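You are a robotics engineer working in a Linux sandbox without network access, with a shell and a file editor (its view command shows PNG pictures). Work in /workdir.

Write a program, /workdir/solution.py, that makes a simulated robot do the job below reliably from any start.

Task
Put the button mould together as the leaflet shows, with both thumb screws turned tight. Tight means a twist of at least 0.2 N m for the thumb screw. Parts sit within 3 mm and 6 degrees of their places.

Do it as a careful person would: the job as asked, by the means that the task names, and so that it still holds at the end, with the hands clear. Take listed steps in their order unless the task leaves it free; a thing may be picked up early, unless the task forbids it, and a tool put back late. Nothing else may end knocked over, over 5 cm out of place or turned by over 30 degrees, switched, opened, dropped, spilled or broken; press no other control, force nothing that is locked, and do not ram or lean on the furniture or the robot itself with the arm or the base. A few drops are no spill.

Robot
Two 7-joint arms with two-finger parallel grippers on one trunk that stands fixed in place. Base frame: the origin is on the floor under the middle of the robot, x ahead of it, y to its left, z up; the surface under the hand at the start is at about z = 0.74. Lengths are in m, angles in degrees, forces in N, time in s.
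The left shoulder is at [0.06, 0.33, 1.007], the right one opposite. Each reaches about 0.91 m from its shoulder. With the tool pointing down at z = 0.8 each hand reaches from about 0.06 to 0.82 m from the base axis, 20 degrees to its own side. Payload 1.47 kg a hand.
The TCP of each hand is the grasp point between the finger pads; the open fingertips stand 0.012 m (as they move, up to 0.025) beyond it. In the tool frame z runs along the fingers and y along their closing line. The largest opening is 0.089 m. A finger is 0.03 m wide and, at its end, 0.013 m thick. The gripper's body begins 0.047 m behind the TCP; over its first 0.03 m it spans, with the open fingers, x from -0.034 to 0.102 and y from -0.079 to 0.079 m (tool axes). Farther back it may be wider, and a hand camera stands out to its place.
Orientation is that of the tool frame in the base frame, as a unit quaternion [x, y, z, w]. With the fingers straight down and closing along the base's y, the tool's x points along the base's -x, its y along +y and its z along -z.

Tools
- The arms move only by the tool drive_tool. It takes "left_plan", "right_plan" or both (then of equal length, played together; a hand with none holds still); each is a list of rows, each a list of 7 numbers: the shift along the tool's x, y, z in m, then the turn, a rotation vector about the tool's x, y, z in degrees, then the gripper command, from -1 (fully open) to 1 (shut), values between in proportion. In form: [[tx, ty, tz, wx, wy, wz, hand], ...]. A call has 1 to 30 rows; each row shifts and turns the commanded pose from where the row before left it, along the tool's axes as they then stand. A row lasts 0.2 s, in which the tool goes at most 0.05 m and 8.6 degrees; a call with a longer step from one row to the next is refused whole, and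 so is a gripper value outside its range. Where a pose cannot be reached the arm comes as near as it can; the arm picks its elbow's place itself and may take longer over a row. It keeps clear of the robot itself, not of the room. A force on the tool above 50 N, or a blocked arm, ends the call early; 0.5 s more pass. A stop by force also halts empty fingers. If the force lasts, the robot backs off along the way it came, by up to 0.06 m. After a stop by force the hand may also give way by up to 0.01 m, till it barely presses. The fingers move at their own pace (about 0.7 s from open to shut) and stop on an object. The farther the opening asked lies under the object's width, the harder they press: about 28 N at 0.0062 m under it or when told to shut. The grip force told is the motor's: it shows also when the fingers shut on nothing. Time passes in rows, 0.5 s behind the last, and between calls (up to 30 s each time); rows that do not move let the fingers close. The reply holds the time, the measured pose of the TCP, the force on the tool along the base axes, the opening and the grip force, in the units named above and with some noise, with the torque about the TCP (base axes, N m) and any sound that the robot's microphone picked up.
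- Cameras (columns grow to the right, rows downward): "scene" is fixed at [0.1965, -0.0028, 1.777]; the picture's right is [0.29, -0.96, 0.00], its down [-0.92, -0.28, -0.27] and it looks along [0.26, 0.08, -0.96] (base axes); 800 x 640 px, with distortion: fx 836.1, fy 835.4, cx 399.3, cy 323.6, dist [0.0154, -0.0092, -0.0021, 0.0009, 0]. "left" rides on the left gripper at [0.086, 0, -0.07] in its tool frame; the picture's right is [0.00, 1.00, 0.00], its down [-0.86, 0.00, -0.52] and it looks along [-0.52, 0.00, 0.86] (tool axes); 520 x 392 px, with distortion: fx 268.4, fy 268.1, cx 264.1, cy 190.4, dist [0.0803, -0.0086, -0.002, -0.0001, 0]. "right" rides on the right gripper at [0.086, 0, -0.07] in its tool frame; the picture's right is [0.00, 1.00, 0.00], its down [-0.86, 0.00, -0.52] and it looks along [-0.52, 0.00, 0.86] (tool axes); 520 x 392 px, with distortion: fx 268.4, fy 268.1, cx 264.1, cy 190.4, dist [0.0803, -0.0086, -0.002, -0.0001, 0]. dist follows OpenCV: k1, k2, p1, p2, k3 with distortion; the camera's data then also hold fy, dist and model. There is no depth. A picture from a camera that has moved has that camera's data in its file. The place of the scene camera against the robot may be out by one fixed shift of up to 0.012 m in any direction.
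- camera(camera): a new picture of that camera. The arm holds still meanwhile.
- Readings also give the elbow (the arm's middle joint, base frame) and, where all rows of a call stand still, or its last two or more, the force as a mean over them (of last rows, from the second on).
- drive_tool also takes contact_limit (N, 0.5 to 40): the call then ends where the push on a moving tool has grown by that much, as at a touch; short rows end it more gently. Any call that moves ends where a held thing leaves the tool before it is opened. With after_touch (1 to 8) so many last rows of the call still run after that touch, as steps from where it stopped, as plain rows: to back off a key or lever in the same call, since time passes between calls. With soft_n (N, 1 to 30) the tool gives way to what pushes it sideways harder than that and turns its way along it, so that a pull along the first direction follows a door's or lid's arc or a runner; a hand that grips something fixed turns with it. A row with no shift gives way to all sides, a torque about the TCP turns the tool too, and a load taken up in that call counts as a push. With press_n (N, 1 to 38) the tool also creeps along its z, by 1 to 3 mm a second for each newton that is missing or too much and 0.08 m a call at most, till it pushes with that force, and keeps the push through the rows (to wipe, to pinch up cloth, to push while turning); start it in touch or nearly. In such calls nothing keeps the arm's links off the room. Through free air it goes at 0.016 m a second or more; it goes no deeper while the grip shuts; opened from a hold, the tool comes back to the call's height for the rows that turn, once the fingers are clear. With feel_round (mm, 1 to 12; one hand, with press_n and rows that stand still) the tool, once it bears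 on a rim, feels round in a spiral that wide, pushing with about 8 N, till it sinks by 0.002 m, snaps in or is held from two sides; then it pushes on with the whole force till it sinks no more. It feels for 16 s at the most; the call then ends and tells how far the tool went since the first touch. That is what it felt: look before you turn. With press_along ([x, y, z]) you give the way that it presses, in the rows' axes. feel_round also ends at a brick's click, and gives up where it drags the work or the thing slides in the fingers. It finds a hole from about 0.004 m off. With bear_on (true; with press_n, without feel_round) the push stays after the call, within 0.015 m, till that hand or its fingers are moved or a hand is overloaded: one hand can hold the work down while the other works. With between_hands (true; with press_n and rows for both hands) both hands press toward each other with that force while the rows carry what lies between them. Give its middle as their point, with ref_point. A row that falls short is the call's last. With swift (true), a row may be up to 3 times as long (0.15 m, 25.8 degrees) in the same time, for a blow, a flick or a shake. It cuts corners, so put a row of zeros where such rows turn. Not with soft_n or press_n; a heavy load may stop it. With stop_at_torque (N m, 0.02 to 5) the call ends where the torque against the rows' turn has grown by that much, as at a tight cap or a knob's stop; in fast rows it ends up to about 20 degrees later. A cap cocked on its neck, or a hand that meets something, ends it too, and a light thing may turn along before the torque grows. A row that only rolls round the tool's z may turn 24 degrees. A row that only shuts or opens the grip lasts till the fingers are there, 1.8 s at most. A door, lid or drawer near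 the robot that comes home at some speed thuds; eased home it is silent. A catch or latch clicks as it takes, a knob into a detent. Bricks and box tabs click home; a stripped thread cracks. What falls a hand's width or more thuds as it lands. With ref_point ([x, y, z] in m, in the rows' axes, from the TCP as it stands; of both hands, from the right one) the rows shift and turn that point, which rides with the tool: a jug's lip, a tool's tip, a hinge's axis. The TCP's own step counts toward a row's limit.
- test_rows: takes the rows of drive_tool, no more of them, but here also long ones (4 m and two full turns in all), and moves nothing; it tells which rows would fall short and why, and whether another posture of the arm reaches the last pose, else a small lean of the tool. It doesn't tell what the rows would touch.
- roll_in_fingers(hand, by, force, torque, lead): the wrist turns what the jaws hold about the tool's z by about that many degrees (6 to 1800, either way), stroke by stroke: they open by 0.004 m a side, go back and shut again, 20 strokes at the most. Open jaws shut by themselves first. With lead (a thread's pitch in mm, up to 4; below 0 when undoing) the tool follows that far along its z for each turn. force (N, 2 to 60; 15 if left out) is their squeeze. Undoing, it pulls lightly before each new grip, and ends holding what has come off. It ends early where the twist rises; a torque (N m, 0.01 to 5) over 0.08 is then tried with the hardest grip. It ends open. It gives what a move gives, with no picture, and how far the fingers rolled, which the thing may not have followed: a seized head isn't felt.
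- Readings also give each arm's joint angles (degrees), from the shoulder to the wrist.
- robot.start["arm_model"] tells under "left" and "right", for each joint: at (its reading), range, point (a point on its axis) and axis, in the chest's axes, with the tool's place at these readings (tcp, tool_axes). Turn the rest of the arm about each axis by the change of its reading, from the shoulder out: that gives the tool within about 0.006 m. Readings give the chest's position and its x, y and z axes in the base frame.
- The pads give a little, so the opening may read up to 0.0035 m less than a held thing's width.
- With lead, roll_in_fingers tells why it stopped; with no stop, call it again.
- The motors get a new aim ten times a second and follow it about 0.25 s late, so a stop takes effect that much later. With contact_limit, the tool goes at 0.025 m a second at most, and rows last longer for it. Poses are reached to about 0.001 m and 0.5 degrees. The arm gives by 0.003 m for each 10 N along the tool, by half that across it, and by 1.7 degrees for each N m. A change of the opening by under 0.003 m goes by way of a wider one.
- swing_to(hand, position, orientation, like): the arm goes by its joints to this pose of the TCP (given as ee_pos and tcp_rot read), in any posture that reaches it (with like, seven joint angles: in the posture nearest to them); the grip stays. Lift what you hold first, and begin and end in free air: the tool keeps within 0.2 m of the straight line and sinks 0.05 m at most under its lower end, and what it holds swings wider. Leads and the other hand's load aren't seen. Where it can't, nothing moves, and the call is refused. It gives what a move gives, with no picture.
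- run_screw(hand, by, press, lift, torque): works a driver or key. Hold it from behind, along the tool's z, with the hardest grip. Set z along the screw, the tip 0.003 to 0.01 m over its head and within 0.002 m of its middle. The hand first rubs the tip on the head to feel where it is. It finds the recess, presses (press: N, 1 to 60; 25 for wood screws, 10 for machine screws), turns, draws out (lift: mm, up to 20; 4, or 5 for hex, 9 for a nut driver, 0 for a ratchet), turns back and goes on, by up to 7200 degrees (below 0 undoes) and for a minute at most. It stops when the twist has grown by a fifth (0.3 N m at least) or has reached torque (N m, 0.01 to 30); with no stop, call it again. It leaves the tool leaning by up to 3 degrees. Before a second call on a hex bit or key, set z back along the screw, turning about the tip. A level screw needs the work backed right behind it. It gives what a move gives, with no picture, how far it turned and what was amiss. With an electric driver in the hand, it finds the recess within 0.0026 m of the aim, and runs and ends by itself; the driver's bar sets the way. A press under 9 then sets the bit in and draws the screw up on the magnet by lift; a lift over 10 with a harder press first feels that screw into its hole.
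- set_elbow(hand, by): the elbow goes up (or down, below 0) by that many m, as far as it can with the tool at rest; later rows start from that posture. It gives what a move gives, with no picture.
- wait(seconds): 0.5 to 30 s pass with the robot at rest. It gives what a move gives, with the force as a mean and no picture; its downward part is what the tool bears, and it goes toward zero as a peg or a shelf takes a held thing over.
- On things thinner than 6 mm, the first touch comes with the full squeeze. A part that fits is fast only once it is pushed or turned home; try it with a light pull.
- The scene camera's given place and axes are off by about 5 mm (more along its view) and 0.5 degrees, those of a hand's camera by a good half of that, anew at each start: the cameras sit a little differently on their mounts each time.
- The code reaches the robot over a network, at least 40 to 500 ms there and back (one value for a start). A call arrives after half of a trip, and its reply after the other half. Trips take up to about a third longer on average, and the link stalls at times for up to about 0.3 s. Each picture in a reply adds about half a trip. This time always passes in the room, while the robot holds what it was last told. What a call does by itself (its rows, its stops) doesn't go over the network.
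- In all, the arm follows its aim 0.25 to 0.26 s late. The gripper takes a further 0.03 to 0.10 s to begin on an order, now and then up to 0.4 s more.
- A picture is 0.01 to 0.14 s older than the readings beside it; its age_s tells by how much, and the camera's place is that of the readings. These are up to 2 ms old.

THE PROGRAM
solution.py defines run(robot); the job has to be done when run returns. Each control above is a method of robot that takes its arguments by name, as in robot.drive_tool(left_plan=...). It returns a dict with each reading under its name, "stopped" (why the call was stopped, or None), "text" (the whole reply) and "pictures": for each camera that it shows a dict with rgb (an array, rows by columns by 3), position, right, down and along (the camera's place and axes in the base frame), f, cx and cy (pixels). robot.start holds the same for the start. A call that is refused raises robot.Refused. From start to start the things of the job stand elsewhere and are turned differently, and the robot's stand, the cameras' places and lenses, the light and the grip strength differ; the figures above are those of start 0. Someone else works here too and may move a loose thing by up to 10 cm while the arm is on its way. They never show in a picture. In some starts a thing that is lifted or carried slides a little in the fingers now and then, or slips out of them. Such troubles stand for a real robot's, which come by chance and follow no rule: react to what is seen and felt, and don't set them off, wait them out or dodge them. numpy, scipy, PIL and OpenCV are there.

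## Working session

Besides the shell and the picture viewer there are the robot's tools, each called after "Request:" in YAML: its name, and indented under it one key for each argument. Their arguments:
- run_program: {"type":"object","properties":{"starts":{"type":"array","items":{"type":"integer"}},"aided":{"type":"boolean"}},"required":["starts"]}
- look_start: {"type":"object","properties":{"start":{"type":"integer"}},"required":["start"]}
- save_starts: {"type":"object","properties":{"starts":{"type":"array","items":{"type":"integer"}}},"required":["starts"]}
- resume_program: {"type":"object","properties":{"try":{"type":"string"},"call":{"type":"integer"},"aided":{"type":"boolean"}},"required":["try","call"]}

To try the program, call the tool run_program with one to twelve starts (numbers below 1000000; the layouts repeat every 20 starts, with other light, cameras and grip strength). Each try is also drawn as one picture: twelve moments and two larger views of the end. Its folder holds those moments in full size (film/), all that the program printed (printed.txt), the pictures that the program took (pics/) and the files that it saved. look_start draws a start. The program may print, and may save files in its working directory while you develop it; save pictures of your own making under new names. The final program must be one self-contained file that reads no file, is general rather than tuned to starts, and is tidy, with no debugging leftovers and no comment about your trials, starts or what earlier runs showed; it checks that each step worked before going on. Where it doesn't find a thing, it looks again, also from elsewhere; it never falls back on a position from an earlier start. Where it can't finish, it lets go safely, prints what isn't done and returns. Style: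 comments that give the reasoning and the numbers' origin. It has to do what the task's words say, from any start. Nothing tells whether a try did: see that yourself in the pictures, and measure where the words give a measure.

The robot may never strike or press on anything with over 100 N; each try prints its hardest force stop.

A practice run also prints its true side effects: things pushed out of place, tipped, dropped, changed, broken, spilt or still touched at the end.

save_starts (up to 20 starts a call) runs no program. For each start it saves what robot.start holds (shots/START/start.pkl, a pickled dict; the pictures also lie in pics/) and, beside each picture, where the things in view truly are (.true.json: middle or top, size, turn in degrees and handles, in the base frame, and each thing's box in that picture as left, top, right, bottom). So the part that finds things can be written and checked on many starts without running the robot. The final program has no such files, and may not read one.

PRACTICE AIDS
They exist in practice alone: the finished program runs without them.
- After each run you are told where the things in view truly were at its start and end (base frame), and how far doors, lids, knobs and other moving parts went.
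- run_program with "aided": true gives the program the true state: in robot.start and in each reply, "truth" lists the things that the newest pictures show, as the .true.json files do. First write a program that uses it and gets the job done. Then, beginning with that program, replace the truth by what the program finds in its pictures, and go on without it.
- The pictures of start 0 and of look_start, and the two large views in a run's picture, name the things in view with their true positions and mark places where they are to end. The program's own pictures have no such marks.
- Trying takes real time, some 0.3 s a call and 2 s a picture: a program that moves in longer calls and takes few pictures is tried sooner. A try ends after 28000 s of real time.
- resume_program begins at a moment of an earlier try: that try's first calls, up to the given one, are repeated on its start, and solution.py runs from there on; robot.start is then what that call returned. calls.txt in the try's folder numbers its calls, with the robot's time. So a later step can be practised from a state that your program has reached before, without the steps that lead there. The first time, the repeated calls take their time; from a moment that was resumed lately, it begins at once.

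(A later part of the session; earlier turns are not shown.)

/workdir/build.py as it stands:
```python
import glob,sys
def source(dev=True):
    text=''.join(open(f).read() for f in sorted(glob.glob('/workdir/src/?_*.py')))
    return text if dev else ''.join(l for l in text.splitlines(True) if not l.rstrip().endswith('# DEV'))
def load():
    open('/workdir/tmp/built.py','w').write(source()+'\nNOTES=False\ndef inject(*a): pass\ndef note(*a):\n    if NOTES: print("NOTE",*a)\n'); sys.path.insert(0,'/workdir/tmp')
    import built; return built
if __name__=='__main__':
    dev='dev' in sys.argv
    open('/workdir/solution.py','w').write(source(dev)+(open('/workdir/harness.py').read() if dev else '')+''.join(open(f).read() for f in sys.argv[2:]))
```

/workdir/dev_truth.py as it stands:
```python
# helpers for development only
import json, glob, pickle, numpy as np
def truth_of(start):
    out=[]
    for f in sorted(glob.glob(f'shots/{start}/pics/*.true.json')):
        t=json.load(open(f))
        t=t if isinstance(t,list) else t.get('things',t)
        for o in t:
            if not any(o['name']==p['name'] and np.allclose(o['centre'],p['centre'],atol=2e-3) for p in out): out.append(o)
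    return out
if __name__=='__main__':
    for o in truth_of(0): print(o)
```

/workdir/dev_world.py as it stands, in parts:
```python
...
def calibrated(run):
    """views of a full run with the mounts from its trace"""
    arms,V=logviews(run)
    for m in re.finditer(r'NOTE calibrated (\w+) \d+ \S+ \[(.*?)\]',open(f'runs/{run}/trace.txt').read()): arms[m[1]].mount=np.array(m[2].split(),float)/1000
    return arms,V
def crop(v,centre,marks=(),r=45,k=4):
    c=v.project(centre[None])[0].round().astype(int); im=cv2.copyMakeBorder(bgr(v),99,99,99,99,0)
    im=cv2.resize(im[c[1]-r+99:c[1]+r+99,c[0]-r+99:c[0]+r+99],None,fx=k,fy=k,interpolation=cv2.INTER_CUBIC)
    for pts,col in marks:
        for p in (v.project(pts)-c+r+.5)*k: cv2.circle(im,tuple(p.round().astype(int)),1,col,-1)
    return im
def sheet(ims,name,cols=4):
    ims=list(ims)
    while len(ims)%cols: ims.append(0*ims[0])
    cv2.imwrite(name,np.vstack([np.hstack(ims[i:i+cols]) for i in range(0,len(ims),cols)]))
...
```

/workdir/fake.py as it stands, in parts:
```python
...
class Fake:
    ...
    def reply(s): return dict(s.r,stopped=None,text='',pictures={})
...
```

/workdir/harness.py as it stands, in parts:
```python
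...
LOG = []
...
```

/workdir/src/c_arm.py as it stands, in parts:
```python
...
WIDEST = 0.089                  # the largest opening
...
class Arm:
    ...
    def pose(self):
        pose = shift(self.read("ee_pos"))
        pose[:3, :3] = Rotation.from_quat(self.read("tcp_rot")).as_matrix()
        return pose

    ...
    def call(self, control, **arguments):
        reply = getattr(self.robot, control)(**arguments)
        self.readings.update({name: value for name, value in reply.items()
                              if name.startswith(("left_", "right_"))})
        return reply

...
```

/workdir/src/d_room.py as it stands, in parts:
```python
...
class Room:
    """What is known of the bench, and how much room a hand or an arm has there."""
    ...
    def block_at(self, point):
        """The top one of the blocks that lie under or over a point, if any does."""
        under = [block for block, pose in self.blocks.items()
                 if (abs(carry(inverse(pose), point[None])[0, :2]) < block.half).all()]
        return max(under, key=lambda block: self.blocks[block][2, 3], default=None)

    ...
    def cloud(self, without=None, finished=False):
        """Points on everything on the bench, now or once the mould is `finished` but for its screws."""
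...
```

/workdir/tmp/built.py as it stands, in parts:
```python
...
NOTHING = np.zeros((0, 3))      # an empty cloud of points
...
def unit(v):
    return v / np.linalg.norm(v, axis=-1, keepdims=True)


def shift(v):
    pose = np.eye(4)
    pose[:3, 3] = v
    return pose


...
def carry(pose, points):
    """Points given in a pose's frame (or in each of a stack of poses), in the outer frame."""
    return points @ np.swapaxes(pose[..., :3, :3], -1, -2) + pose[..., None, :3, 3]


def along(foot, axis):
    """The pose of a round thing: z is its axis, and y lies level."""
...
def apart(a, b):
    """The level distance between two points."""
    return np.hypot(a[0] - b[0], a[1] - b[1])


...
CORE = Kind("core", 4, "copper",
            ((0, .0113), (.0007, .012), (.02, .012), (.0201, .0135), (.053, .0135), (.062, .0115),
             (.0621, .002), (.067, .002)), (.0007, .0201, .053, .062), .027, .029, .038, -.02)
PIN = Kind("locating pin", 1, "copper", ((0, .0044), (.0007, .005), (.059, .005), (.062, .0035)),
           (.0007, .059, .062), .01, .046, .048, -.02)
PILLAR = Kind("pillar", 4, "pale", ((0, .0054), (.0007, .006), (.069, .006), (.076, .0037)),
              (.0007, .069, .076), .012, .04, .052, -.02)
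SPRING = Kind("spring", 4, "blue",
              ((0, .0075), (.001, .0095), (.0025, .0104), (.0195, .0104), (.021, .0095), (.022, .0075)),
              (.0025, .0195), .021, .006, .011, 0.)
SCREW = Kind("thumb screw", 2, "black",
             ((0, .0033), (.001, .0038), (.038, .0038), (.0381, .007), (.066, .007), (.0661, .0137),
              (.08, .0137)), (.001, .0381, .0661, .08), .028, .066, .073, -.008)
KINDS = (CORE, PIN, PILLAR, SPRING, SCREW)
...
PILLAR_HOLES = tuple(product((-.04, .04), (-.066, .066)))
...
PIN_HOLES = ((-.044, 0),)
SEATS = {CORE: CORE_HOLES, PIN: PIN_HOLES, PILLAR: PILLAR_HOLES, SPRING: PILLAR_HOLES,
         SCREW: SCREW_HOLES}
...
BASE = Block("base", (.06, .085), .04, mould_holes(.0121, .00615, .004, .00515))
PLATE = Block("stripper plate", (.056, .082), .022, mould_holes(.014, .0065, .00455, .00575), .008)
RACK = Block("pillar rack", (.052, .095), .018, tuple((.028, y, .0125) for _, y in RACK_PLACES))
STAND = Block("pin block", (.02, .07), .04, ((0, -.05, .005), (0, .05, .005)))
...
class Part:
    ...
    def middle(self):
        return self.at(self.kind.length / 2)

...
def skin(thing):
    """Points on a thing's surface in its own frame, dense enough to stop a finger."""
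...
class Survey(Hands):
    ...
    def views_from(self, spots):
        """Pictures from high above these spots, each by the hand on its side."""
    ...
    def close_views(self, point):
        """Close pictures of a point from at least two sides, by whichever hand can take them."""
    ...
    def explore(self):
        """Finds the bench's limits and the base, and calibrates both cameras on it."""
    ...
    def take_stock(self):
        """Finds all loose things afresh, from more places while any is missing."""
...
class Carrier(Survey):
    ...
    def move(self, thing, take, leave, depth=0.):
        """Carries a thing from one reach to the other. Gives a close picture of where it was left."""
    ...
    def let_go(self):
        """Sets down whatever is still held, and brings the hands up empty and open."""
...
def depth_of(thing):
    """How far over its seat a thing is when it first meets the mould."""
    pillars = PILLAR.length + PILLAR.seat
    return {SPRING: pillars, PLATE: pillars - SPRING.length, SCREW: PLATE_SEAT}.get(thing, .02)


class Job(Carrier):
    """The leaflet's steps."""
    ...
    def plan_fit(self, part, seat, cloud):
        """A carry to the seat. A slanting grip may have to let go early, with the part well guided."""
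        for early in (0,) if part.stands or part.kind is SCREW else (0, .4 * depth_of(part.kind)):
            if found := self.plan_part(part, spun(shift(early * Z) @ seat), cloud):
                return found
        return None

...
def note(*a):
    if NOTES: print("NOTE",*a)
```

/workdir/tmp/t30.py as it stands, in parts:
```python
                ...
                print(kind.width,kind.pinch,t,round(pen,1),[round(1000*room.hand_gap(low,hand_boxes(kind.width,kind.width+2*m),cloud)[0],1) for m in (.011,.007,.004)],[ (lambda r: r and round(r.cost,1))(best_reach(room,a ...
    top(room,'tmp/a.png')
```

```bash
cd /workdir; cat > tmp/dropdata.py <<'E'

# ---- drop statistics
import random
class Dropped(Exception): pass
NAMES={'copper core':CORE,'die spring':SPRING,'guide pillar':PILLAR,'brass locating pin':PIN,'thumb screw':SCREW}
DROP=[False]
def inject(job, thing, take, leave, depth):
    if not DROP[0]: return
    arm=take.arm; up=take.high[2,3]-arm.pose[2,3]; R=arm.pose[:3,:3]
    way=(leave.high-take.high)[:3,3]*(1,1,0); dist=np.linalg.norm(way); way=unit(way)
    steps=[up/4*Z]*4+[min(k,dist/5)*way for k in (.01,.025,.04,.04,.04)]
    k=RNG.choice([2,3,3,4,4,5,5,6,7]); g=1-2*(arm.opening+.012)/WIDEST
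    rows=[[*map(float,s@R),0,0,0,1. if i<k-1 else g] for i,s in enumerate(steps[:max(k+2,4)])]
    r=arm.call('drive_tool',**{arm.side+'_plan':rows})
    print('drop',thing.name,k,r['stopped']); note('DROP',thing.name,k)
    arm.aim=arm.opening+.01; arm.load=NOTHING
    raise Dropped
def true_things(reply,kind): return [o for o in reply.get('truth',[]) if NAMES.get(o['name']) is kind]
def experiment(job):
    room=job.room; job.explore(); job.take_stock(); done=[]
    plan=[(CORE,h) for h in SEATS[CORE][::-1]]+[(PIN,PIN_HOLES[0])]+[(PILLAR,h) for h in PILLAR_HOLES[::-1]]+[(SPRING,h) for h in PILLAR_HOLES[:2]]
    for kind,hole in plan:
        DROP[0]=kind is not CORE or RNG.random()<.4
        parts=sorted((p for p in room.loose if p.kind is kind and p.score>0),key=lambda p:apart(p.middle,room.blocks[BASE][:3,3]))
        if not parts: continue
        part=parts[0]; seat=room.blocks[BASE]@shift((*hole,kind.seat))
        try:
            found=job.plan_fit(part,seat,room.cloud(part))
            if not found: print('no plan',kind.name); part.score=0; continue
            job.move(kind,*found,depth_of(kind)); room.loose.remove(part); room.fitted.append(Part(kind,seat)); continue
        except Dropped: room.loose.remove(part)
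        except Trouble as t: print('trouble',kind.name,t); part.score=0; job.let_go(); continue
        job.let_go(); arm=found[0].arm; arm.call('wait',seconds=3)
        n0=SPY.n; far=job.views_from([(part.middle[0]-.04,part.middle[1])])
        known=[p.middle for p in room.loose+room.fitted if p.kind is kind]
        new=[o for o in true_things(LOG[-1]['reply'],kind) if all(np.linalg.norm(np.array(o['centre'])-m)>.008 for m in known)]
        if not new: print('  not in view'); continue
        o=new[0]; c=np.array(o['centre']); y=np.radians(o['yaw']-90); t=np.radians(o['tilt'])
        axis=np.array([np.cos(y)*np.sin(t),np.sin(y)*np.sin(t),np.cos(t)])
        fallen=Part(kind,along(c-kind.length/2*axis,axis),0)
        gap=np.linalg.norm(carry(fallen.pose,skin(kind))[::7,None]-room.cloud()[None,::2],axis=2).min()
        print('  at',np.round(c*1000),'tilt',o['tilt'],'moved',round(apart(c,part.middle)*1000),'gap',round(gap*1000),'over',getattr(room.block_at(c),'name',None))
        if gap<.012 or kind is PILLAR:
            try: job.close_views(c)
            except Trouble as t: print('  ',t)
        done.append(dict(kind=kind.name,truth=o,first=n0+1,last=SPY.n,origin=part.pose,loose=[(p.kind.name,p.pose) for p in room.loose],fitted=[(p.kind.name,p.pose) for p in room.fitted],
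                         blocks={b.name:p for b,p in room.blocks.items()},lim=(room.front,room.wall,room.neighbour,room.leaflet),rest=room.rest))
        pickle.dump(done,open('drops.pkl','wb'))
        room.loose.append(fallen)
def _run(robot):
    global RNG
    RNG=random.Random(str(robot.start['left_ee_pos'])+str(robot.start['right_force']))
    experiment(Job(robot))
E
python3 build.py dev tmp/dropdata.py; python3 -c "import solution"
```

```text
(no output)
```

Request:
run_program:
  starts: [0,2,3,4,5,7,8,10,13,15,16,18]
  aided: true

```text
start 0: the program ran to its end; ended at 431 s after 251 calls; force stops 0; side effects: none; picture: runs/016_start0/film.png
truly, at the start (base frame, m): guide pillar middle [0.437, 0.333, 0.778], turned 88.0 degrees; copper core middle [0.345, 0.411, 0.773], turned 32.0 degrees; die spring middle [0.567, 0.367, 0.751], turned -17.0 degrees; guide pillar middle [0.436, 0.286, 0.778], turned 88.0 degrees; copper core middle [0.476, 0.418, 0.773], turned 136.0 degrees; die spring middle [0.341, 0.059, 0.751], turned -76.0 degrees; guide pillar middle [0.434, 0.239, 0.778], turned 88.0 degrees; copper core middle [0.565, 0.304, 0.773], turned 81.0 degrees; die spring middle [0.573, 0.195, 0.751], turned -153.0 degrees; guide pillar middle [0.433, 0.192, 0.778], turned 88.0 degrees; copper core middle [0.54, 0.133, 0.773], turned 44.0 degrees; die spring middle [0.328, 0.281, 0.751], turned 146.0 degrees; brass locating pin middle [0.569, 0.005, 0.771], turned 85.0 degrees; stripper plate middle [0.432, -0.311, 0.777], turned -118.0 degrees; thumb screw middle [0.353, 0.189, 0.75], turned -53.0 degrees; thumb screw middle [0.605, -0.181, 0.75], turned 10.0 degrees
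truly, at the end (base frame, m): guide pillar middle [0.437, 0.313, 0.796], turned 101.0 degrees; copper core middle [0.416, -0.04, 0.793], turned -58.0 degrees; die spring middle [0.567, 0.367, 0.751], turned -17.0 degrees; guide pillar middle [0.424, 0.261, 0.764], turned 159.0 degrees; copper core middle [0.416, 0.021, 0.793], turned 76.0 degrees; die spring middle [0.347, -0.005, 0.75], turned -147.0 degrees; guide pillar middle [0.434, 0.239, 0.778], turned 100.0 degrees; copper core middle [0.555, 0.26, 0.754], turned -16.0 degrees; die spring middle [0.664, 0.105, 0.751], turned -99.0 degrees; guide pillar middle [0.433, 0.192, 0.778], turned 100.0 degrees; copper core middle [0.464, 0.021, 0.793], turned 29.0 degrees; die spring middle [0.328, 0.281, 0.751], turned 146.0 degrees; brass locating pin middle [0.569, 0.004, 0.771], turned 105.0 degrees; stripper plate middle [0.432, -0.311, 0.777], turned -118.0 degrees; thumb screw middle [0.352, 0.191, 0.75], turned -53.0 degrees; thumb screw middle [0.605, -0.181, 0.75], turned 10.0 degrees
drop core 3 None
  at [555. 260. 754.] tilt 90 moved 46 gap 22 over None
drop locating pin 5 None
  at [569.   4. 771.] tilt 0 moved 1 gap 2 over pin block
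drop pillar 4 None
  at [433. 192. 778.] tilt 0 moved 1 gap 2 over pillar rack
drop pillar 3 None
  at [434. 239. 778.] tilt 0 moved 1 gap 3 over pillar rack
drop pillar 4 None
  at [424. 261. 764.] tilt 90 moved 28 gap 0 over pillar rack
drop pillar 6 None
  at [437. 313. 796.] tilt 0 moved 20 gap 3 over pillar rack
drop spring 5 None
  at [347.  -5. 750.] tilt 90 moved 64 gap 17 over None
drop spring 5 None
  at [664. 105. 751.] tilt 180 moved 127 gap 65 over None
calls 251 sim 430.6 real 763 cpu 75

start 2: the program ran to its end; ended at 440 s after 244 calls; force stops 0; side effects: none; picture: runs/016_start2/film.png
truly, at the start (base frame, m): guide pillar middle [0.395, 0.368, 0.778], turned 96.0 degrees; copper core middle [0.559, 0.355, 0.773], turned -17.0 degrees; die spring middle [0.505, 0.471, 0.751], turned 83.0 degrees; guide pillar middle [0.4, 0.321, 0.778], turned 96.0 degrees; copper core middle [0.617, 0.055, 0.773], turned -153.0 degrees; die spring middle [0.622, 0.343, 0.751], turned 64.0 degrees; guide pillar middle [0.405, 0.274, 0.778], turned 96.0 degrees; copper core middle [0.312, 0.258, 0.773], turned -18.0 degrees; die spring middle [0.35, 0.483, 0.751], turned 173.0 degrees; guide pillar middle [0.41, 0.228, 0.778], turned 96.0 degrees; copper core middle [0.353, 0.426, 0.773], turned 130.0 degrees; die spring middle [0.616, -0.013, 0.751], turned -85.0 degrees; brass locating pin middle [0.515, 0.068, 0.771], turned 93.0 degrees; stripper plate middle [0.408, -0.229, 0.777], turned -97.0 degrees; thumb screw middle [0.567, 0.252, 0.75], turned -115.0 degrees; thumb screw middle [0.277, 0.081, 0.75], turned -150.0 degrees
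truly, at the end (base frame, m): guide pillar middle [0.395, 0.367, 0.778], turned 105.0 degrees; copper core middle [0.366, 0.071, 0.793], turned -62.0 degrees; die spring middle [0.505, 0.471, 0.751], turned 83.0 degrees; guide pillar middle [0.399, 0.321, 0.778], turned 108.0 degrees; copper core middle [0.593, 0.099, 0.754], turned 178.0 degrees; die spring middle [0.62, 0.342, 0.751], turned 59.0 degrees; guide pillar middle [0.405, 0.274, 0.778], turned 105.0 degrees; copper core middle [0.414, 0.009, 0.793], turned -48.0 degrees; die spring middle [0.35, 0.483, 0.751], turned 173.0 degrees; guide pillar middle [0.41, 0.228, 0.778], turned 71.0 degrees; copper core middle [0.354, 0.427, 0.773], turned 139.0 degrees; die spring middle [0.586, -0.011, 0.751], turned -103.0 degrees; brass locating pin middle [0.515, 0.067, 0.771], turned 57.0 degrees; stripper plate middle [0.408, -0.229, 0.777], turned -97.0 degrees; thumb screw middle [0.567, 0.252, 0.75], turned -115.0 degrees; thumb screw middle [0.277, 0.081, 0.75], turned -150.0 degrees
drop core 6 None
  at [593.  99. 754.] tilt 90 moved 50 gap 45 over None
drop core 3 None
  at [354. 427. 773.] tilt 0 moved 1 gap 29 over None
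drop locating pin 5 None
  at [515.  67. 771.] tilt 0 moved 0 gap 2 over pin block
drop pillar 3 None
  at [410. 228. 778.] tilt 0 moved 2 gap 3 over pillar rack
drop pillar 4 None
  at [405. 274. 778.] tilt 0 moved 0 gap 2 over pillar rack
drop pillar 5 None
  at [399. 321. 778.] tilt 0 moved 2 gap 2 over pillar rack
drop pillar 3 None
  at [395. 367. 778.] tilt 0 moved 2 gap 3 over pillar rack
drop spring 6 None
  at [586. -11. 751.] tilt 0 moved 31 gap 38 over None
drop spring 5 None
  at [620. 342. 751.] tilt 0 moved 4 gap 88 over None
calls 244 sim 439.7 real 711 cpu 67

start 3: the program ran to its end; ended at 469 s after 259 calls; force stops 0; side effects: mould pillar2 on the floor; mould pillar3 on the floor; picture: runs/016_start3/film.png
truly, at the start (base frame, m): guide pillar middle [0.346, 0.293, 0.778], turned 99.0 degrees; copper core middle [0.523, 0.363, 0.773], turned 64.0 degrees; die spring middle [0.479, 0.301, 0.751], turned -170.0 degrees; guide pillar middle [0.353, 0.247, 0.778], turned 99.0 degrees; copper core middle [0.591, 0.048, 0.773], turned -56.0 degrees; die spring middle [0.625, 0.339, 0.751], turned 50.0 degrees; guide pillar middle [0.36, 0.201, 0.778], turned 99.0 degrees; copper core middle [0.292, -0.107, 0.773], turned -179.0 degrees; die spring middle [0.538, 0.096, 0.751], turned 112.0 degrees; guide pillar middle [0.367, 0.154, 0.778], turned 99.0 degrees; copper core middle [0.598, -0.041, 0.773], turned 155.0 degrees; die spring middle [0.269, 0.318, 0.751], turned -177.0 degrees; brass locating pin middle [0.535, -0.103, 0.771], turned 86.0 degrees; stripper plate middle [0.357, -0.316, 0.777], turned -89.0 degrees; thumb screw middle [0.581, 0.143, 0.75], turned 180.0 degrees; thumb screw middle [0.514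, 0.179, 0.75], turned -33.0 degrees
truly, at the end (base frame, m): guide pillar middle [0.376, 0.297, 0.764], turned 102.0 degrees; copper core middle [0.366, -0.041, 0.793], turned 19.0 degrees; die spring middle [0.478, 0.301, 0.751], turned -170.0 degrees; copper core middle [0.414, -0.041, 0.793], turned -71.0 degrees; die spring middle [0.625, 0.339, 0.751], turned 50.0 degrees; copper core middle [0.414, 0.021, 0.793], turned -178.0 degrees; die spring middle [0.536, 0.093, 0.751], turned 104.0 degrees; guide pillar middle [0.392, 0.112, 0.778], turned 118.0 degrees; copper core middle [0.366, 0.021, 0.793], turned 151.0 degrees; die spring middle [0.269, 0.318, 0.751], turned -177.0 degrees; brass locating pin middle [0.534, -0.104, 0.771], turned 74.0 degrees; stripper plate middle [0.357, -0.316, 0.777], turned -89.0 degrees; thumb screw middle [0.581, 0.143, 0.75], turned 180.0 degrees; thumb screw middle [0.514, 0.179, 0.75], turned -33.0 degrees; parts block middle [0.384, 0.228, 0.749], turned -81.0 degrees; plate rest middle [0.357, -0.316, 0.747], turned -89.0 degrees
drop locating pin 4 None
  at [ 534. -104.  771.] tilt 0 moved 2 gap 1 over pin block
drop pillar 5 None
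  at [392. 112. 778.] tilt 0 moved 48 gap 15 over None
drop pillar 5 None
  at [-29. 399.   6.] tilt 90 moved 437 gap 779 over None
   neither hand gets near enough for a close look
drop pillar 6 None
  at [151. 162.   6.] tilt 90 moved 220 gap 251 over None
   the right arm refused a swing: it found no way there; nothing moved
drop pillar 3 None
  at [376. 297. 764.] tilt 90 moved 29 gap 1 over pillar rack
drop spring 5 None
  at [536.  93. 751.] tilt 0 moved 4 gap 30 over None
drop spring 5 None
  at [478. 301. 751.] tilt 0 moved 2 gap 41 over None
calls 255 sim 468.4 real 765 cpu 73

start 4: the program ran to its end; ended at 398 s after 241 calls; force stops 0; side effects: none; picture: runs/016_start4/film.png
truly, at the start (base frame, m): guide pillar middle [0.533, 0.292, 0.778], turned 84.0 degrees; copper core middle [0.686, 0.225, 0.773], turned 46.0 degrees; die spring middle [0.695, 0.084, 0.751], turned -24.0 degrees; guide pillar middle [0.528, 0.245, 0.778], turned 84.0 degrees; copper core middle [0.676, 0.166, 0.773], turned -171.0 degrees; die spring middle [0.559, 0.356, 0.751], turned -33.0 degrees; guide pillar middle [0.524, 0.198, 0.778], turned 84.0 degrees; copper core middle [0.664, 0.287, 0.773], turned -37.0 degrees; die spring middle [0.607, 0.374, 0.751], turned -163.0 degrees; guide pillar middle [0.519, 0.152, 0.778], turned 84.0 degrees; copper core middle [0.763, 0.0, 0.773], turned -103.0 degrees; die spring middle [0.455, 0.386, 0.751], turned 61.0 degrees; brass locating pin middle [0.678, -0.13, 0.771], turned 93.0 degrees; stripper plate middle [0.557, -0.315, 0.777], turned -66.0 degrees; thumb screw middle [0.442, 0.189, 0.75], turned -32.0 degrees; thumb screw middle [0.494, -0.157, 0.75], turned -63.0 degrees
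truly, at the end (base frame, m): guide pillar middle [0.539, 0.325, 0.761], turned -152.0 degrees; copper core middle [0.733, 0.235, 0.754], turned 105.0 degrees; die spring middle [0.695, 0.085, 0.751], turned -46.0 degrees; guide pillar middle [0.528, 0.245, 0.778], turned 119.0 degrees; copper core middle [0.715, 0.158, 0.754], turned -100.0 degrees; die spring middle [0.562, 0.356, 0.751], turned -49.0 degrees; guide pillar middle [0.517, 0.2, 0.764], turned 40.0 degrees; copper core middle [0.661, 0.287, 0.773], turned -30.0 degrees; die spring middle [0.607, 0.374, 0.751], turned -163.0 degrees; guide pillar middle [0.529, 0.137, 0.796], turned 58.0 degrees; copper core middle [0.564, 0.021, 0.793], turned -107.0 degrees; die spring middle [0.455, 0.386, 0.751], turned 61.0 degrees; brass locating pin middle [0.677, -0.13, 0.771], turned 83.0 degrees; stripper plate middle [0.557, -0.315, 0.777], turned -66.0 degrees; thumb screw middle [0.442, 0.189, 0.75], turned -32.0 degrees; thumb screw middle [0.494, -0.157, 0.75], turned -63.0 degrees
drop core 5 None
  at [715. 158. 754.] tilt 90 moved 40 gap 40 over None
drop core 4 None
  at [733. 235. 754.] tilt 90 moved 48 gap 42 over None
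trouble core stopped in row 5 (left hand): the held thing left the tool; the commanded pose is now the measured one
drop locating pin 3 None
  at [ 677. -130.  771.] tilt 0 moved 0 gap 1 over pin block
drop pillar 6 None
  at [529. 137. 796.] tilt 0 moved 19 gap 2 over pillar rack
drop pillar 3 None
  at [517. 200. 764.] tilt 90 moved 7 gap 2 over pillar rack
drop pillar 5 None
  at [528. 245. 778.] tilt 0 moved 1 gap 3 over pillar rack
drop pillar 4 None
  at [537. 331. 758.] tilt 113 moved 38 gap 2 over None
drop spring 4 None
  at [695.  85. 751.] tilt 0 moved 1 gap 53 over None
drop spring 2 None
  at [562. 356. 751.] tilt 0 moved 3 gap 18 over None
calls 241 sim 397.1 real 662 cpu 61

start 5: the program ran to its end; ended at 448 s after 244 calls; force stops 0; side effects: none; picture: runs/016_start5/film.png
truly, at the start (base frame, m): guide pillar middle [0.322, 0.38, 0.778], turned 90.0 degrees; copper core middle [0.306, 0.173, 0.773], turned -124.0 degrees; die spring middle [0.462, 0.217, 0.751], turned 164.0 degrees; guide pillar middle [0.322, 0.333, 0.778], turned 90.0 degrees; copper core middle [0.46, 0.313, 0.773], turned 99.0 degrees; die spring middle [0.368, 0.17, 0.751], turned -140.0 degrees; guide pillar middle [0.322, 0.286, 0.778], turned 90.0 degrees; copper core middle [0.262, 0.264, 0.773], turned 122.0 degrees; die spring middle [0.472, 0.158, 0.751], turned 109.0 degrees; guide pillar middle [0.322, 0.239, 0.778], turned 90.0 degrees; copper core middle [0.522, 0.345, 0.773], turned -162.0 degrees; die spring middle [0.246, 0.16, 0.751], turned 54.0 degrees; brass locating pin middle [0.473, 0.021, 0.771], turned 85.0 degrees; stripper plate middle [0.471, -0.169, 0.777], turned -101.0 degrees; thumb screw middle [0.521,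 0.181, 0.75], turned 161.0 degrees; thumb screw middle [0.539, 0.021, 0.75], turned 10.0 degrees
truly, at the end (base frame, m): guide pillar middle [0.322, 0.38, 0.778], turned 107.0 degrees; copper core middle [0.349, 0.177, 0.754], turned -65.0 degrees; die spring middle [0.462, 0.217, 0.751], turned 164.0 degrees; guide pillar middle [0.322, 0.333, 0.778], turned 127.0 degrees; copper core middle [0.316, 0.071, 0.793], turned 50.0 degrees; die spring middle [0.374, 0.157, 0.751], turned -144.0 degrees; guide pillar middle [0.326, 0.262, 0.796], turned 94.0 degrees; copper core middle [0.364, 0.009, 0.793], turned 78.0 degrees; die spring middle [0.472, 0.158, 0.751], turned 109.0 degrees; guide pillar middle [0.323, 0.24, 0.778], turned 101.0 degrees; copper core middle [0.316, 0.009, 0.793], turned 153.0 degrees; die spring middle [0.293, 0.195, 0.75], turned 135.0 degrees; brass locating pin middle [0.407, 0.028, 0.771], turned 66.0 degrees; stripper plate middle [0.471, -0.169, 0.777], turned -101.0 degrees; thumb screw middle [0.521, 0.181, 0.75], turned 161.0 degrees; thumb screw middle [0.537, 0.02, 0.75], turned 10.0 degrees
drop core 4 None
  at [349. 177. 754.] tilt 90 moved 43 gap 2 over None
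drop locating pin 7 None
  at [407.  28. 771.] tilt 14 moved 66 gap 2 over None
drop pillar 3 None
  at [323. 240. 778.] tilt 0 moved 1 gap 3 over pillar rack
drop pillar 6 None
  at [326. 262. 796.] tilt 0 moved 24 gap 1 over pillar rack
drop pillar 3 None
  at [322. 333. 778.] tilt 0 moved 1 gap 3 over pillar rack
drop pillar 2 None
  at [322. 380. 778.] tilt 0 moved 1 gap 2 over pillar rack
no plan spring
drop spring 5 None
  at [374. 157. 751.] tilt 0 moved 128 gap 2 over None
calls 244 sim 447.3 real 800 cpu 83

start 7: the program ran to its end; ended at 379 s after 253 calls; force stops 0; side effects: none; picture: runs/016_start7/film.png
truly, at the start (base frame, m): guide pillar middle [0.354, 0.337, 0.778], turned 90.0 degrees; copper core middle [0.29, 0.236, 0.773], turned 61.0 degrees; die spring middle [0.517, 0.321, 0.751], turned 47.0 degrees; guide pillar middle [0.353, 0.29, 0.778], turned 90.0 degrees; copper core middle [0.566, 0.304, 0.773], turned 117.0 degrees; die spring middle [0.36, 0.14, 0.751], turned 82.0 degrees; guide pillar middle [0.353, 0.243, 0.778], turned 90.0 degrees; copper core middle [0.474, 0.149, 0.773], turned -175.0 degrees; die spring middle [0.525, 0.151, 0.751], turned -175.0 degrees; guide pillar middle [0.352, 0.196, 0.778], turned 90.0 degrees; copper core middle [0.61, 0.105, 0.773], turned -137.0 degrees; die spring middle [0.557, 0.206, 0.751], turned -43.0 degrees; brass locating pin middle [0.52, 0.009, 0.771], turned 96.0 degrees; stripper plate middle [0.507, -0.241, 0.777], turned -71.0 degrees; thumb screw middle [0.488, 0.241, 0.75], turned 23.0 degrees; thumb screw middle [0.581, -0.057, 0.75], turned -7.0 degrees
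truly, at the end (base frame, m): guide pillar middle [0.369, 0.374, 0.759], turned 64.0 degrees; copper core middle [0.281, 0.196, 0.754], turned -10.0 degrees; guide pillar middle [0.351, 0.291, 0.778], turned 98.0 degrees; die spring middle [0.36, 0.14, 0.751], turned 72.0 degrees; guide pillar middle [0.357, 0.223, 0.796], turned 92.0 degrees; copper core middle [0.414, 0.021, 0.793], turned 169.0 degrees; die spring middle [0.528, 0.151, 0.751], turned -164.0 degrees; guide pillar middle [0.353, 0.197, 0.778], turned 74.0 degrees; copper core middle [0.571, 0.125, 0.754], turned -111.0 degrees; die spring middle [0.557, 0.206, 0.751], turned -43.0 degrees; brass locating pin middle [0.521, 0.01, 0.771], turned 81.0 degrees; stripper plate middle [0.507, -0.241, 0.777], turned -71.0 degrees; thumb screw middle [0.488, 0.241, 0.75], turned 23.0 degrees; thumb screw middle [0.581, -0.057, 0.75], turned -7.0 degrees; parts block middle [0.52, 0.01, 0.76], turned -84.0 degrees; parts block middle [0.38, 0.267, 0.749], turned -90.0 degrees
drop core 3 None
  at [571. 125. 754.] tilt 90 moved 44 gap 9 over None
drop core 3 None
  at [281. 196. 754.] tilt 90 moved 42 gap 31 over None
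drop core 2 None
  at [572. 306. 773.] tilt 0 moved 6 gap 33 over None
drop locating pin 3 None
  at [521.  10. 771.] tilt 0 moved 2 gap 2 over pin block
drop pillar 4 None
  at [353. 197. 778.] tilt 0 moved 1 gap 3 over pillar rack
drop pillar 6 None
  at [358. 224. 796.] tilt 0 moved 21 gap 0 over pillar rack
drop pillar 4 None
  at [351. 291. 778.] tilt 0 moved 2 gap 2 over pillar rack
drop pillar 5 None
  at [369. 374. 759.] tilt 114 moved 39 gap 2 over None
drop spring 2 None
  at [360. 140. 751.] tilt 0 moved 0 gap 22 over None
drop spring 2 None
  at [528. 151. 751.] tilt 0 moved 3 gap 8 over None
calls 253 sim 378.6 real 717 cpu 71

start 8: the program ran to its end; ended at 383 s after 248 calls; force stops 0; side effects: none; picture: runs/016_start8/film.png
truly, at the start (base frame, m): guide pillar middle [0.394, 0.39, 0.778], turned 93.0 degrees; copper core middle [0.522, 0.279, 0.773], turned -112.0 degrees; die spring middle [0.62, 0.379, 0.751], turned -48.0 degrees; guide pillar middle [0.396, 0.343, 0.778], turned 93.0 degrees; copper core middle [0.634, 0.081, 0.773], turned 78.0 degrees; die spring middle [0.415, 0.51, 0.751], turned 147.0 degrees; guide pillar middle [0.399, 0.296, 0.778], turned 93.0 degrees; copper core middle [0.327, 0.206, 0.773], turned -6.0 degrees; die spring middle [0.327, 0.379, 0.751], turned 155.0 degrees; guide pillar middle [0.401, 0.249, 0.778], turned 93.0 degrees; copper core middle [0.619, 0.222, 0.773], turned -71.0 degrees; die spring middle [0.562, 0.229, 0.751], turned 86.0 degrees; brass locating pin middle [0.573, 0.047, 0.771], turned 85.0 degrees; stripper plate middle [0.467, -0.186, 0.777], turned -59.0 degrees; thumb screw middle [0.611, 0.16, 0.75], turned -85.0 degrees; thumb screw middle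 [0.658, 0.006, 0.75], turned -143.0 degrees
truly, at the end (base frame, m): guide pillar middle [0.392, 0.424, 0.76], turned -64.0 degrees; copper core middle [0.416, 0.121, 0.793], turned -142.0 degrees; die spring middle [0.62, 0.379, 0.751], turned -48.0 degrees; guide pillar middle [0.359, 0.352, 0.759], turned 108.0 degrees; copper core middle [0.464, 0.059, 0.793], turned 63.0 degrees; die spring middle [0.415, 0.51, 0.751], turned 147.0 degrees; guide pillar middle [0.441, 0.309, 0.764], turned 97.0 degrees; copper core middle [0.464, 0.121, 0.793], turned -6.0 degrees; die spring middle [0.328, 0.38, 0.751], turned 162.0 degrees; guide pillar middle [0.47, 0.203, 0.746], turned 101.0 degrees; copper core middle [0.416, 0.059, 0.793], turned -101.0 degrees; die spring middle [0.564, 0.231, 0.751], turned 54.0 degrees; brass locating pin middle [0.571, 0.022, 0.785], turned 175.0 degrees; stripper plate middle [0.467, -0.186, 0.777], turned -59.0 degrees; thumb screw middle [0.611, 0.162, 0.75], turned -85.0 degrees; thumb screw middle [0.657, 0.005, 0.75], turned -143.0 degrees
drop locating pin 3 None
  at [571.  22. 785.] tilt 90 moved 25 gap 2 over pin block
drop pillar 7 None
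  at [470. 203. 746.] tilt 90 moved 83 gap 2 over None
drop pillar 3 None
  at [441. 309. 764.] tilt 90 moved 44 gap 1 over pillar rack
drop pillar 5 None
  at [359. 352. 759.] tilt 114 moved 39 gap 3 over None
drop pillar 4 None
  at [392. 424. 760.] tilt 116 moved 34 gap 1 over None
drop spring 4 None
  at [564. 231. 751.] tilt 0 moved 3 gap 50 over None
drop spring 3 None
  at [328. 380. 751.] tilt 0 moved 2 gap 22 over None
calls 248 sim 383.2 real 696 cpu 73

start 10: the program ran to its end; ended at 441 s after 251 calls; force stops 0; side effects: none; picture: runs/016_start10/film.png
truly, at the start (base frame, m): guide pillar middle [0.552, 0.314, 0.778], turned 112.0 degrees; copper core middle [0.799, 0.271, 0.773], turned 43.0 degrees; die spring middle [0.742, 0.419, 0.751], turned 18.0 degrees; guide pillar middle [0.569, 0.27, 0.778], turned 112.0 degrees; copper core middle [0.443, 0.392, 0.773], turned 62.0 degrees; die spring middle [0.774, 0.219, 0.751], turned 37.0 degrees; guide pillar middle [0.586, 0.226, 0.778], turned 112.0 degrees; copper core middle [0.626, 0.423, 0.773], turned 115.0 degrees; die spring middle [0.682, 0.413, 0.751], turned -6.0 degrees; guide pillar middle [0.604, 0.183, 0.778], turned 112.0 degrees; copper core middle [0.487, 0.207, 0.773], turned 152.0 degrees; die spring middle [0.445, 0.286, 0.751], turned -138.0 degrees; brass locating pin middle [0.667, 0.04, 0.771], turned 91.0 degrees; stripper plate middle [0.662, -0.292, 0.777], turned -60.0 degrees; thumb screw middle [0.737, 0.112, 0.75], turned -167.0 degrees; thumb screw middle [0.433, 0.101, 0.75], turned -16.0 degrees
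truly, at the end (base frame, m): guide pillar middle [0.589, 0.267, 0.764], turned 42.0 degrees; copper core middle [0.564, -0.041, 0.793], turned 120.0 degrees; die spring middle [0.742, 0.419, 0.751], turned 18.0 degrees; guide pillar middle [0.533, 0.272, 0.761], turned -72.0 degrees; copper core middle [0.516, 0.021, 0.793], turned -73.0 degrees; die spring middle [0.776, 0.212, 0.75], turned 95.0 degrees; guide pillar middle [0.587, 0.226, 0.778], turned 95.0 degrees; copper core middle [0.516, -0.042, 0.793], turned 56.0 degrees; die spring middle [0.682, 0.413, 0.751], turned -6.0 degrees; guide pillar middle [0.614, 0.094, 0.746], turned -163.0 degrees; copper core middle [0.564, 0.021, 0.793], turned 137.0 degrees; die spring middle [0.447, 0.286, 0.751], turned -124.0 degrees; brass locating pin middle [0.667, 0.041, 0.771], turned 80.0 degrees; stripper plate middle [0.662, -0.292, 0.777], turned -60.0 degrees; thumb screw middle [0.737, 0.112, 0.75], turned -167.0 degrees; thumb screw middle [0.433, 0.101, 0.75], turned -16.0 degrees
drop locating pin 5 None
  at [667.  41. 771.] tilt 0 moved 1 gap 3 over pin block
drop pillar 6 None
  at [614.  94. 746.] tilt 90 moved 88 gap 8 over None
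drop pillar 3 None
  at [587. 226. 778.] tilt 0 moved 0 gap 3 over pillar rack
drop pillar 3 None
  at [533. 273. 761.] tilt 65 moved 37 gap 2 over None
drop pillar 3 None
  at [589. 267. 764.] tilt 90 moved 59 gap 1 over pillar rack
drop spring 5 None
  at [447. 286. 751.] tilt 0 moved 1 gap 49 over None
drop spring 6 None
  at [776. 212. 750.] tilt 90 moved 6 gap 55 over None
calls 251 sim 440.4 real 792 cpu 76

start 13: the program ran to its end; ended at 392 s after 257 calls; force stops 0; side effects: none; picture: runs/016_start13/film.png
truly, at the start (base frame, m): guide pillar middle [0.402, 0.274, 0.778], turned 92.0 degrees; copper core middle [0.557, 0.261, 0.773], turned -98.0 degrees; die spring middle [0.33, 0.228, 0.751], turned -104.0 degrees; guide pillar middle [0.403, 0.227, 0.778], turned 92.0 degrees; copper core middle [0.637, 0.241, 0.773], turned 168.0 degrees; die spring middle [0.538, 0.167, 0.751], turned -108.0 degrees; guide pillar middle [0.404, 0.18, 0.778], turned 92.0 degrees; copper core middle [0.615, 0.345, 0.773], turned 114.0 degrees; die spring middle [0.682, 0.326, 0.751], turned 56.0 degrees; guide pillar middle [0.405, 0.133, 0.778], turned 92.0 degrees; copper core middle [0.56, 0.374, 0.773], turned -21.0 degrees; die spring middle [0.41, 0.385, 0.751], turned -156.0 degrees; brass locating pin middle [0.578, 0.021, 0.771], turned 100.0 degrees; stripper plate middle [0.544, -0.28, 0.777], turned -100.0 degrees; thumb screw middle [0.32, 0.122, 0.749], turned 156.0 degrees; thumb screw middle [0.335, -0.074, 0.75], turned -2.0 degrees
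truly, at the end (base frame, m): guide pillar middle [0.401, 0.274, 0.778], turned 63.0 degrees; copper core middle [0.464, 0.021, 0.793], turned -128.0 degrees; die spring middle [0.339, 0.209, 0.751], turned -116.0 degrees; guide pillar middle [0.4, 0.207, 0.796], turned 93.0 degrees; copper core middle [0.464, -0.041, 0.793], turned 123.0 degrees; die spring middle [0.537, 0.167, 0.751], turned -85.0 degrees; guide pillar middle [0.38, 0.187, 0.764], turned 84.0 degrees; copper core middle [0.416, 0.021, 0.793], turned 74.0 degrees; die spring middle [0.682, 0.326, 0.751], turned 56.0 degrees; guide pillar middle [0.437, 0.173, 0.764], turned 143.0 degrees; copper core middle [0.416, -0.041, 0.793], turned -66.0 degrees; die spring middle [0.41, 0.385, 0.751], turned -156.0 degrees; brass locating pin middle [0.579, 0.021, 0.771], turned 111.0 degrees; stripper plate middle [0.544, -0.28, 0.777], turned -100.0 degrees; thumb screw middle [0.32, 0.122, 0.749], turned 156.0 degrees; thumb screw middle [0.335, -0.074, 0.75], turned -2.0 degrees
drop locating pin 5 None
  at [579.  21. 771.] tilt 0 moved 1 gap 2 over pin block
drop pillar 4 None
  at [437. 173. 764.] tilt 90 moved 51 gap 1 over pillar rack
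drop pillar 5 None
  at [380. 187. 764.] tilt 90 moved 25 gap 1 over pillar rack
drop pillar 6 None
  at [400. 207. 796.] tilt 0 moved 20 gap 1 over pillar rack
drop pillar 2 None
  at [401. 274. 778.] tilt 0 moved 0 gap 3 over pillar rack
drop spring 5 None
  at [537. 167. 751.] tilt 0 moved 2 gap 43 over None
drop spring 6 None
  at [339. 209. 751.] tilt 0 moved 21 gap 5 over None
calls 257 sim 391.4 real 722 cpu 75

start 15: the program ran to its end; ended at 524 s after 270 calls; force stops 0; side effects: none; picture: runs/016_start15/film.png
truly, at the start (base frame, m): guide pillar middle [0.508, 0.359, 0.778], turned 104.0 degrees; copper core middle [0.648, 0.131, 0.773], turned -1.0 degrees; die spring middle [0.803, 0.341, 0.751], turned 45.0 degrees; guide pillar middle [0.519, 0.313, 0.778], turned 104.0 degrees; copper core middle [0.676, 0.379, 0.773], turned -42.0 degrees; die spring middle [0.441, 0.276, 0.751], turned -141.0 degrees; guide pillar middle [0.53, 0.268, 0.778], turned 104.0 degrees; copper core middle [0.734, 0.144, 0.773], turned -59.0 degrees; die spring middle [0.498, 0.145, 0.751], turned -111.0 degrees; guide pillar middle [0.541, 0.222, 0.778], turned 104.0 degrees; copper core middle [0.751, 0.074, 0.773], turned 125.0 degrees; die spring middle [0.707, -0.104, 0.751], turned 40.0 degrees; brass locating pin middle [0.678, 0.005, 0.771], turned 96.0 degrees; stripper plate middle [0.528, -0.285, 0.777], turned -109.0 degrees; thumb screw middle [0.681, -0.218, 0.75], turned -175.0 degrees; thumb screw middle [0.556, -0.15, 0.75], turned -105.0 degrees
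truly, at the end (base frame, m): guide pillar middle [0.506, 0.34, 0.796], turned 75.0 degrees; copper core middle [0.653, 0.129, 0.773], turned -15.0 degrees; die spring middle [0.803, 0.341, 0.751], turned 45.0 degrees; guide pillar middle [0.519, 0.315, 0.778], turned 90.0 degrees; copper core middle [0.516, -0.04, 0.793], turned -87.0 degrees; die spring middle [0.441, 0.276, 0.751], turned -141.0 degrees; guide pillar middle [0.533, 0.312, 0.764], turned 172.0 degrees; copper core middle [0.516, 0.022, 0.793], turned -106.0 degrees; die spring middle [0.499, 0.115, 0.751], turned -128.0 degrees; guide pillar middle [0.461, 0.245, 0.746], turned 161.0 degrees; copper core middle [0.718, 0.103, 0.754], turned 36.0 degrees; die spring middle [0.691, -0.093, 0.751], turned 37.0 degrees; brass locating pin middle [0.639, 0.001, 0.766], turned 97.0 degrees; stripper plate middle [0.528, -0.285, 0.777], turned -109.0 degrees; thumb screw middle [0.681, -0.218, 0.75], turned -175.0 degrees; thumb screw middle [0.556, -0.15, 0.75], turned -105.0 degrees
drop core 4 None
  at [653. 129. 773.] tilt 0 moved 5 gap 42 over None
drop core 3 None
  at [718. 103. 754.] tilt 90 moved 44 gap 14 over None
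drop locating pin 2 None
  at [639.   1. 766.] tilt 139 moved 39 gap 2 over None
drop pillar 4 None
  at [461. 245. 746.] tilt 90 moved 83 gap 13 over None
drop pillar 5 None
  at [533. 312. 764.] tilt 90 moved 45 gap 1 over pillar rack
drop pillar 3 None
  at [519. 315. 778.] tilt 0 moved 2 gap 2 over pillar rack
drop pillar 6 None
  at [506. 340. 796.] tilt 0 moved 19 gap 1 over pillar rack
drop spring 6 None
  at [499. 115. 751.] tilt 0 moved 30 gap 14 over None
drop spring 6 None
  at [691. -93. 751.] tilt 0 moved 19 gap 19 over None
calls 270 sim 523.4 real 836 cpu 112

start 16: the program ran to its end; ended at 440 s after 236 calls; force stops 0; side effects: none; picture: runs/016_start16/film.png
truly, at the start (base frame, m): guide pillar middle [0.36, 0.324, 0.778], turned 92.0 degrees; copper core middle [0.37, 0.425, 0.773], turned 154.0 degrees; die spring middle [0.281, 0.207, 0.751], turned -70.0 degrees; guide pillar middle [0.361, 0.277, 0.778], turned 92.0 degrees; copper core middle [0.635, 0.379, 0.773], turned 63.0 degrees; die spring middle [0.474, 0.22, 0.751], turned 12.0 degrees; guide pillar middle [0.363, 0.23, 0.778], turned 92.0 degrees; copper core middle [0.286, 0.274, 0.773], turned 74.0 degrees; die spring middle [0.647, 0.316, 0.751], turned 16.0 degrees; guide pillar middle [0.365, 0.183, 0.778], turned 92.0 degrees; copper core middle [0.609, 0.067, 0.773], turned 111.0 degrees; die spring middle [0.567, 0.341, 0.751], turned -154.0 degrees; brass locating pin middle [0.53, -0.036, 0.771], turned 91.0 degrees; stripper plate middle [0.518, -0.29, 0.777], turned -119.0 degrees; thumb screw middle [0.52, 0.108, 0.75], turned 110.0 degrees; thumb screw middle [0.582, -0.045, 0.75], turned -107.0 degrees
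truly, at the end (base frame, m): guide pillar middle [0.359, 0.325, 0.778], turned 62.0 degrees; copper core middle [0.366, 0.021, 0.793], turned 80.0 degrees; die spring middle [0.281, 0.207, 0.751], turned -70.0 degrees; guide pillar middle [0.361, 0.278, 0.778], turned 86.0 degrees; copper core middle [0.366, -0.041, 0.793], turned 7.0 degrees; die spring middle [0.469, 0.203, 0.751], turned 65.0 degrees; guide pillar middle [0.371, 0.205, 0.796], turned 107.0 degrees; copper core middle [0.414, -0.041, 0.793], turned 44.0 degrees; die spring middle [0.647, 0.316, 0.751], turned 16.0 degrees; guide pillar middle [0.326, 0.199, 0.758], turned 84.0 degrees; copper core middle [0.414, 0.021, 0.793], turned 96.0 degrees; die spring middle [0.567, 0.341, 0.751], turned -154.0 degrees; brass locating pin middle [0.482, -0.036, 0.761], turned 88.0 degrees; stripper plate middle [0.518, -0.29, 0.777], turned -119.0 degrees; thumb screw middle [0.52, 0.108, 0.75], turned 110.0 degrees; thumb screw middle [0.582, -0.045, 0.75], turned -107.0 degrees
drop locating pin 2 None
  at [482. -36. 761.] tilt 124 moved 47 gap 1 over None
drop pillar 5 None
  at [326. 199. 758.] tilt 113 moved 43 gap 3 over None
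drop pillar 6 None
  at [371. 205. 796.] tilt 0 moved 26 gap 0 over pillar rack
drop pillar 2 None
  at [361. 278. 778.] tilt 0 moved 1 gap 3 over pillar rack
drop pillar 4 None
  at [359. 325. 778.] tilt 0 moved 2 gap 3 over pillar rack
no plan spring
drop spring 6 None
  at [469. 203. 751.] tilt 0 moved 17 gap 14 over None
calls 236 sim 438.9 real 745 cpu 73

start 18: the program ran to its end; ended at 382 s after 247 calls; force stops 0; side effects: none; picture: runs/016_start18/film.png
truly, at the start (base frame, m): guide pillar middle [0.431, 0.349, 0.778], turned 92.0 degrees; copper core middle [0.646, 0.191, 0.773], turned -28.0 degrees; die spring middle [0.636, 0.119, 0.751], turned -4.0 degrees; guide pillar middle [0.432, 0.302, 0.778], turned 92.0 degrees; copper core middle [0.682, 0.308, 0.773], turned -34.0 degrees; die spring middle [0.493, 0.136, 0.751], turned 17.0 degrees; guide pillar middle [0.434, 0.255, 0.778], turned 92.0 degrees; copper core middle [0.57, 0.408, 0.773], turned 106.0 degrees; die spring middle [0.618, 0.033, 0.751], turned -170.0 degrees; guide pillar middle [0.435, 0.208, 0.778], turned 92.0 degrees; copper core middle [0.445, 0.127, 0.773], turned 98.0 degrees; die spring middle [0.591, 0.325, 0.751], turned 8.0 degrees; brass locating pin middle [0.568, 0.021, 0.771], turned 90.0 degrees; stripper plate middle [0.491, -0.315, 0.777], turned -96.0 degrees; thumb screw middle [0.358, 0.203, 0.749], turned 153.0 degrees; thumb screw middle [0.641, -0.062, 0.75], turned 148.0 degrees
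truly, at the end (base frame, m): guide pillar middle [0.43, 0.349, 0.778], turned 95.0 degrees; copper core middle [0.464, -0.041, 0.793], turned -58.0 degrees; die spring middle [0.636, 0.119, 0.751], turned -4.0 degrees; copper core middle [0.416, 0.022, 0.793], turned -79.0 degrees; die spring middle [0.493, 0.135, 0.751], turned -11.0 degrees; copper core middle [0.416, -0.04, 0.793], turned -14.0 degrees; die spring middle [0.616, 0.032, 0.751], turned -158.0 degrees; guide pillar middle [0.454, 0.23, 0.764], turned -19.0 degrees; copper core middle [0.445, 0.127, 0.773], turned 88.0 degrees; die spring middle [0.591, 0.325, 0.751], turned 8.0 degrees; brass locating pin middle [0.569, 0.021, 0.771], turned 77.0 degrees; stripper plate middle [0.491, -0.315, 0.777], turned -96.0 degrees; thumb screw middle [0.358, 0.203, 0.749], turned 153.0 degrees; thumb screw middle [0.641, -0.062, 0.75], turned 148.0 degrees; parts block middle [0.569, 0.022, 0.76], turned -90.0 degrees; mould block middle [0.451, -0.01, 0.76], turned -90.0 degrees
drop core 2 None
  at [445. 127. 773.] tilt 0 moved 1 gap 24 over None
drop locating pin 3 None
  at [569.  21. 771.] tilt 0 moved 1 gap 2 over pin block
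drop pillar 6 None
  at [454. 230. 764.] tilt 90 moved 29 gap 2 over pillar rack
drop pillar 5 None
  at [434. 255. 778.] tilt 0 moved 1 gap 2 over pillar rack
drop pillar 7 None
  at [427. 237. 796.] tilt 0 moved 65 gap 1 over pillar rack
drop pillar 2 None
  at [430. 349. 778.] tilt 0 moved 1 gap 2 over pillar rack
drop spring 4 None
  at [493. 135. 751.] tilt 0 moved 1 gap 25 over None
drop spring 3 None
  at [616.  32. 751.] tilt 0 moved 2 gap 17 over None
calls 247 sim 381.8 real 712 cpu 76
```

```bash
cd /workdir; cat > dev_drops.py <<'E'
from dev_world import *
KN={k.name:k for k in KINDS}; BN={b.name:b for b in (BASE,PLATE,RACK,STAND)}
def cases(prefix='016',kinds=None,only=None):
    for run in sorted(r for r in os.listdir('runs') if r.startswith(prefix) and os.path.exists(f'runs/{r}/drops.pkl')):
        if only and run.split('start')[1] not in only: continue
        arms,V=calibrated(run)
        for i,d in enumerate(pickle.load(open(f'runs/{run}/drops.pkl','rb'))):
            kind=KN[d['kind']]
            if kinds and kind not in kinds: continue
            room=Room(list(arms.values())); room.front,room.wall,room.neighbour,room.leaflet=d['lim']; room.rest=d['rest']
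            room.blocks={BN[n]:p for n,p in d['blocks'].items()}; room.loose=[Part(KN[n],p) for n,p in d['loose']]; room.fitted=[Part(KN[n],p) for n,p in d['fitted']]
            yield types.SimpleNamespace(name=f"{run.split('start')[1]}.{i}",kind=kind,room=room,views=[v for v in V if d['first']<=v.n<=d['last']],centre=np.array(d['truth']['centre']),tilt=d['truth']['tilt'],yaw=d['truth']['yaw'],origin=d['origin'])
E
cat > tmp/t40.py <<'E'
import sys; sys.path.insert(0,'/workdir')
from dev_drops import *
ims=[]
for c in cases(kinds=(PILLAR,PIN),only=('0','4','8','15','16')):
    if apart(c.centre,c.origin[:3,3])<.005 or len(c.views)<4: continue
    for v in c.views[1:4]:
        im=crop(v,c.centre,r=64,k=1); im=cv2.resize(im,(170,170),interpolation=cv2.INTER_CUBIC); cv2.putText(im,c.name,(2,12),0,.45,(0,255,255),1); ims.append(im)
sheet(ims[:54],'tmp/a.png',9); print(len(ims))
E
python3 tmp/t40.py
```

```text
51
```

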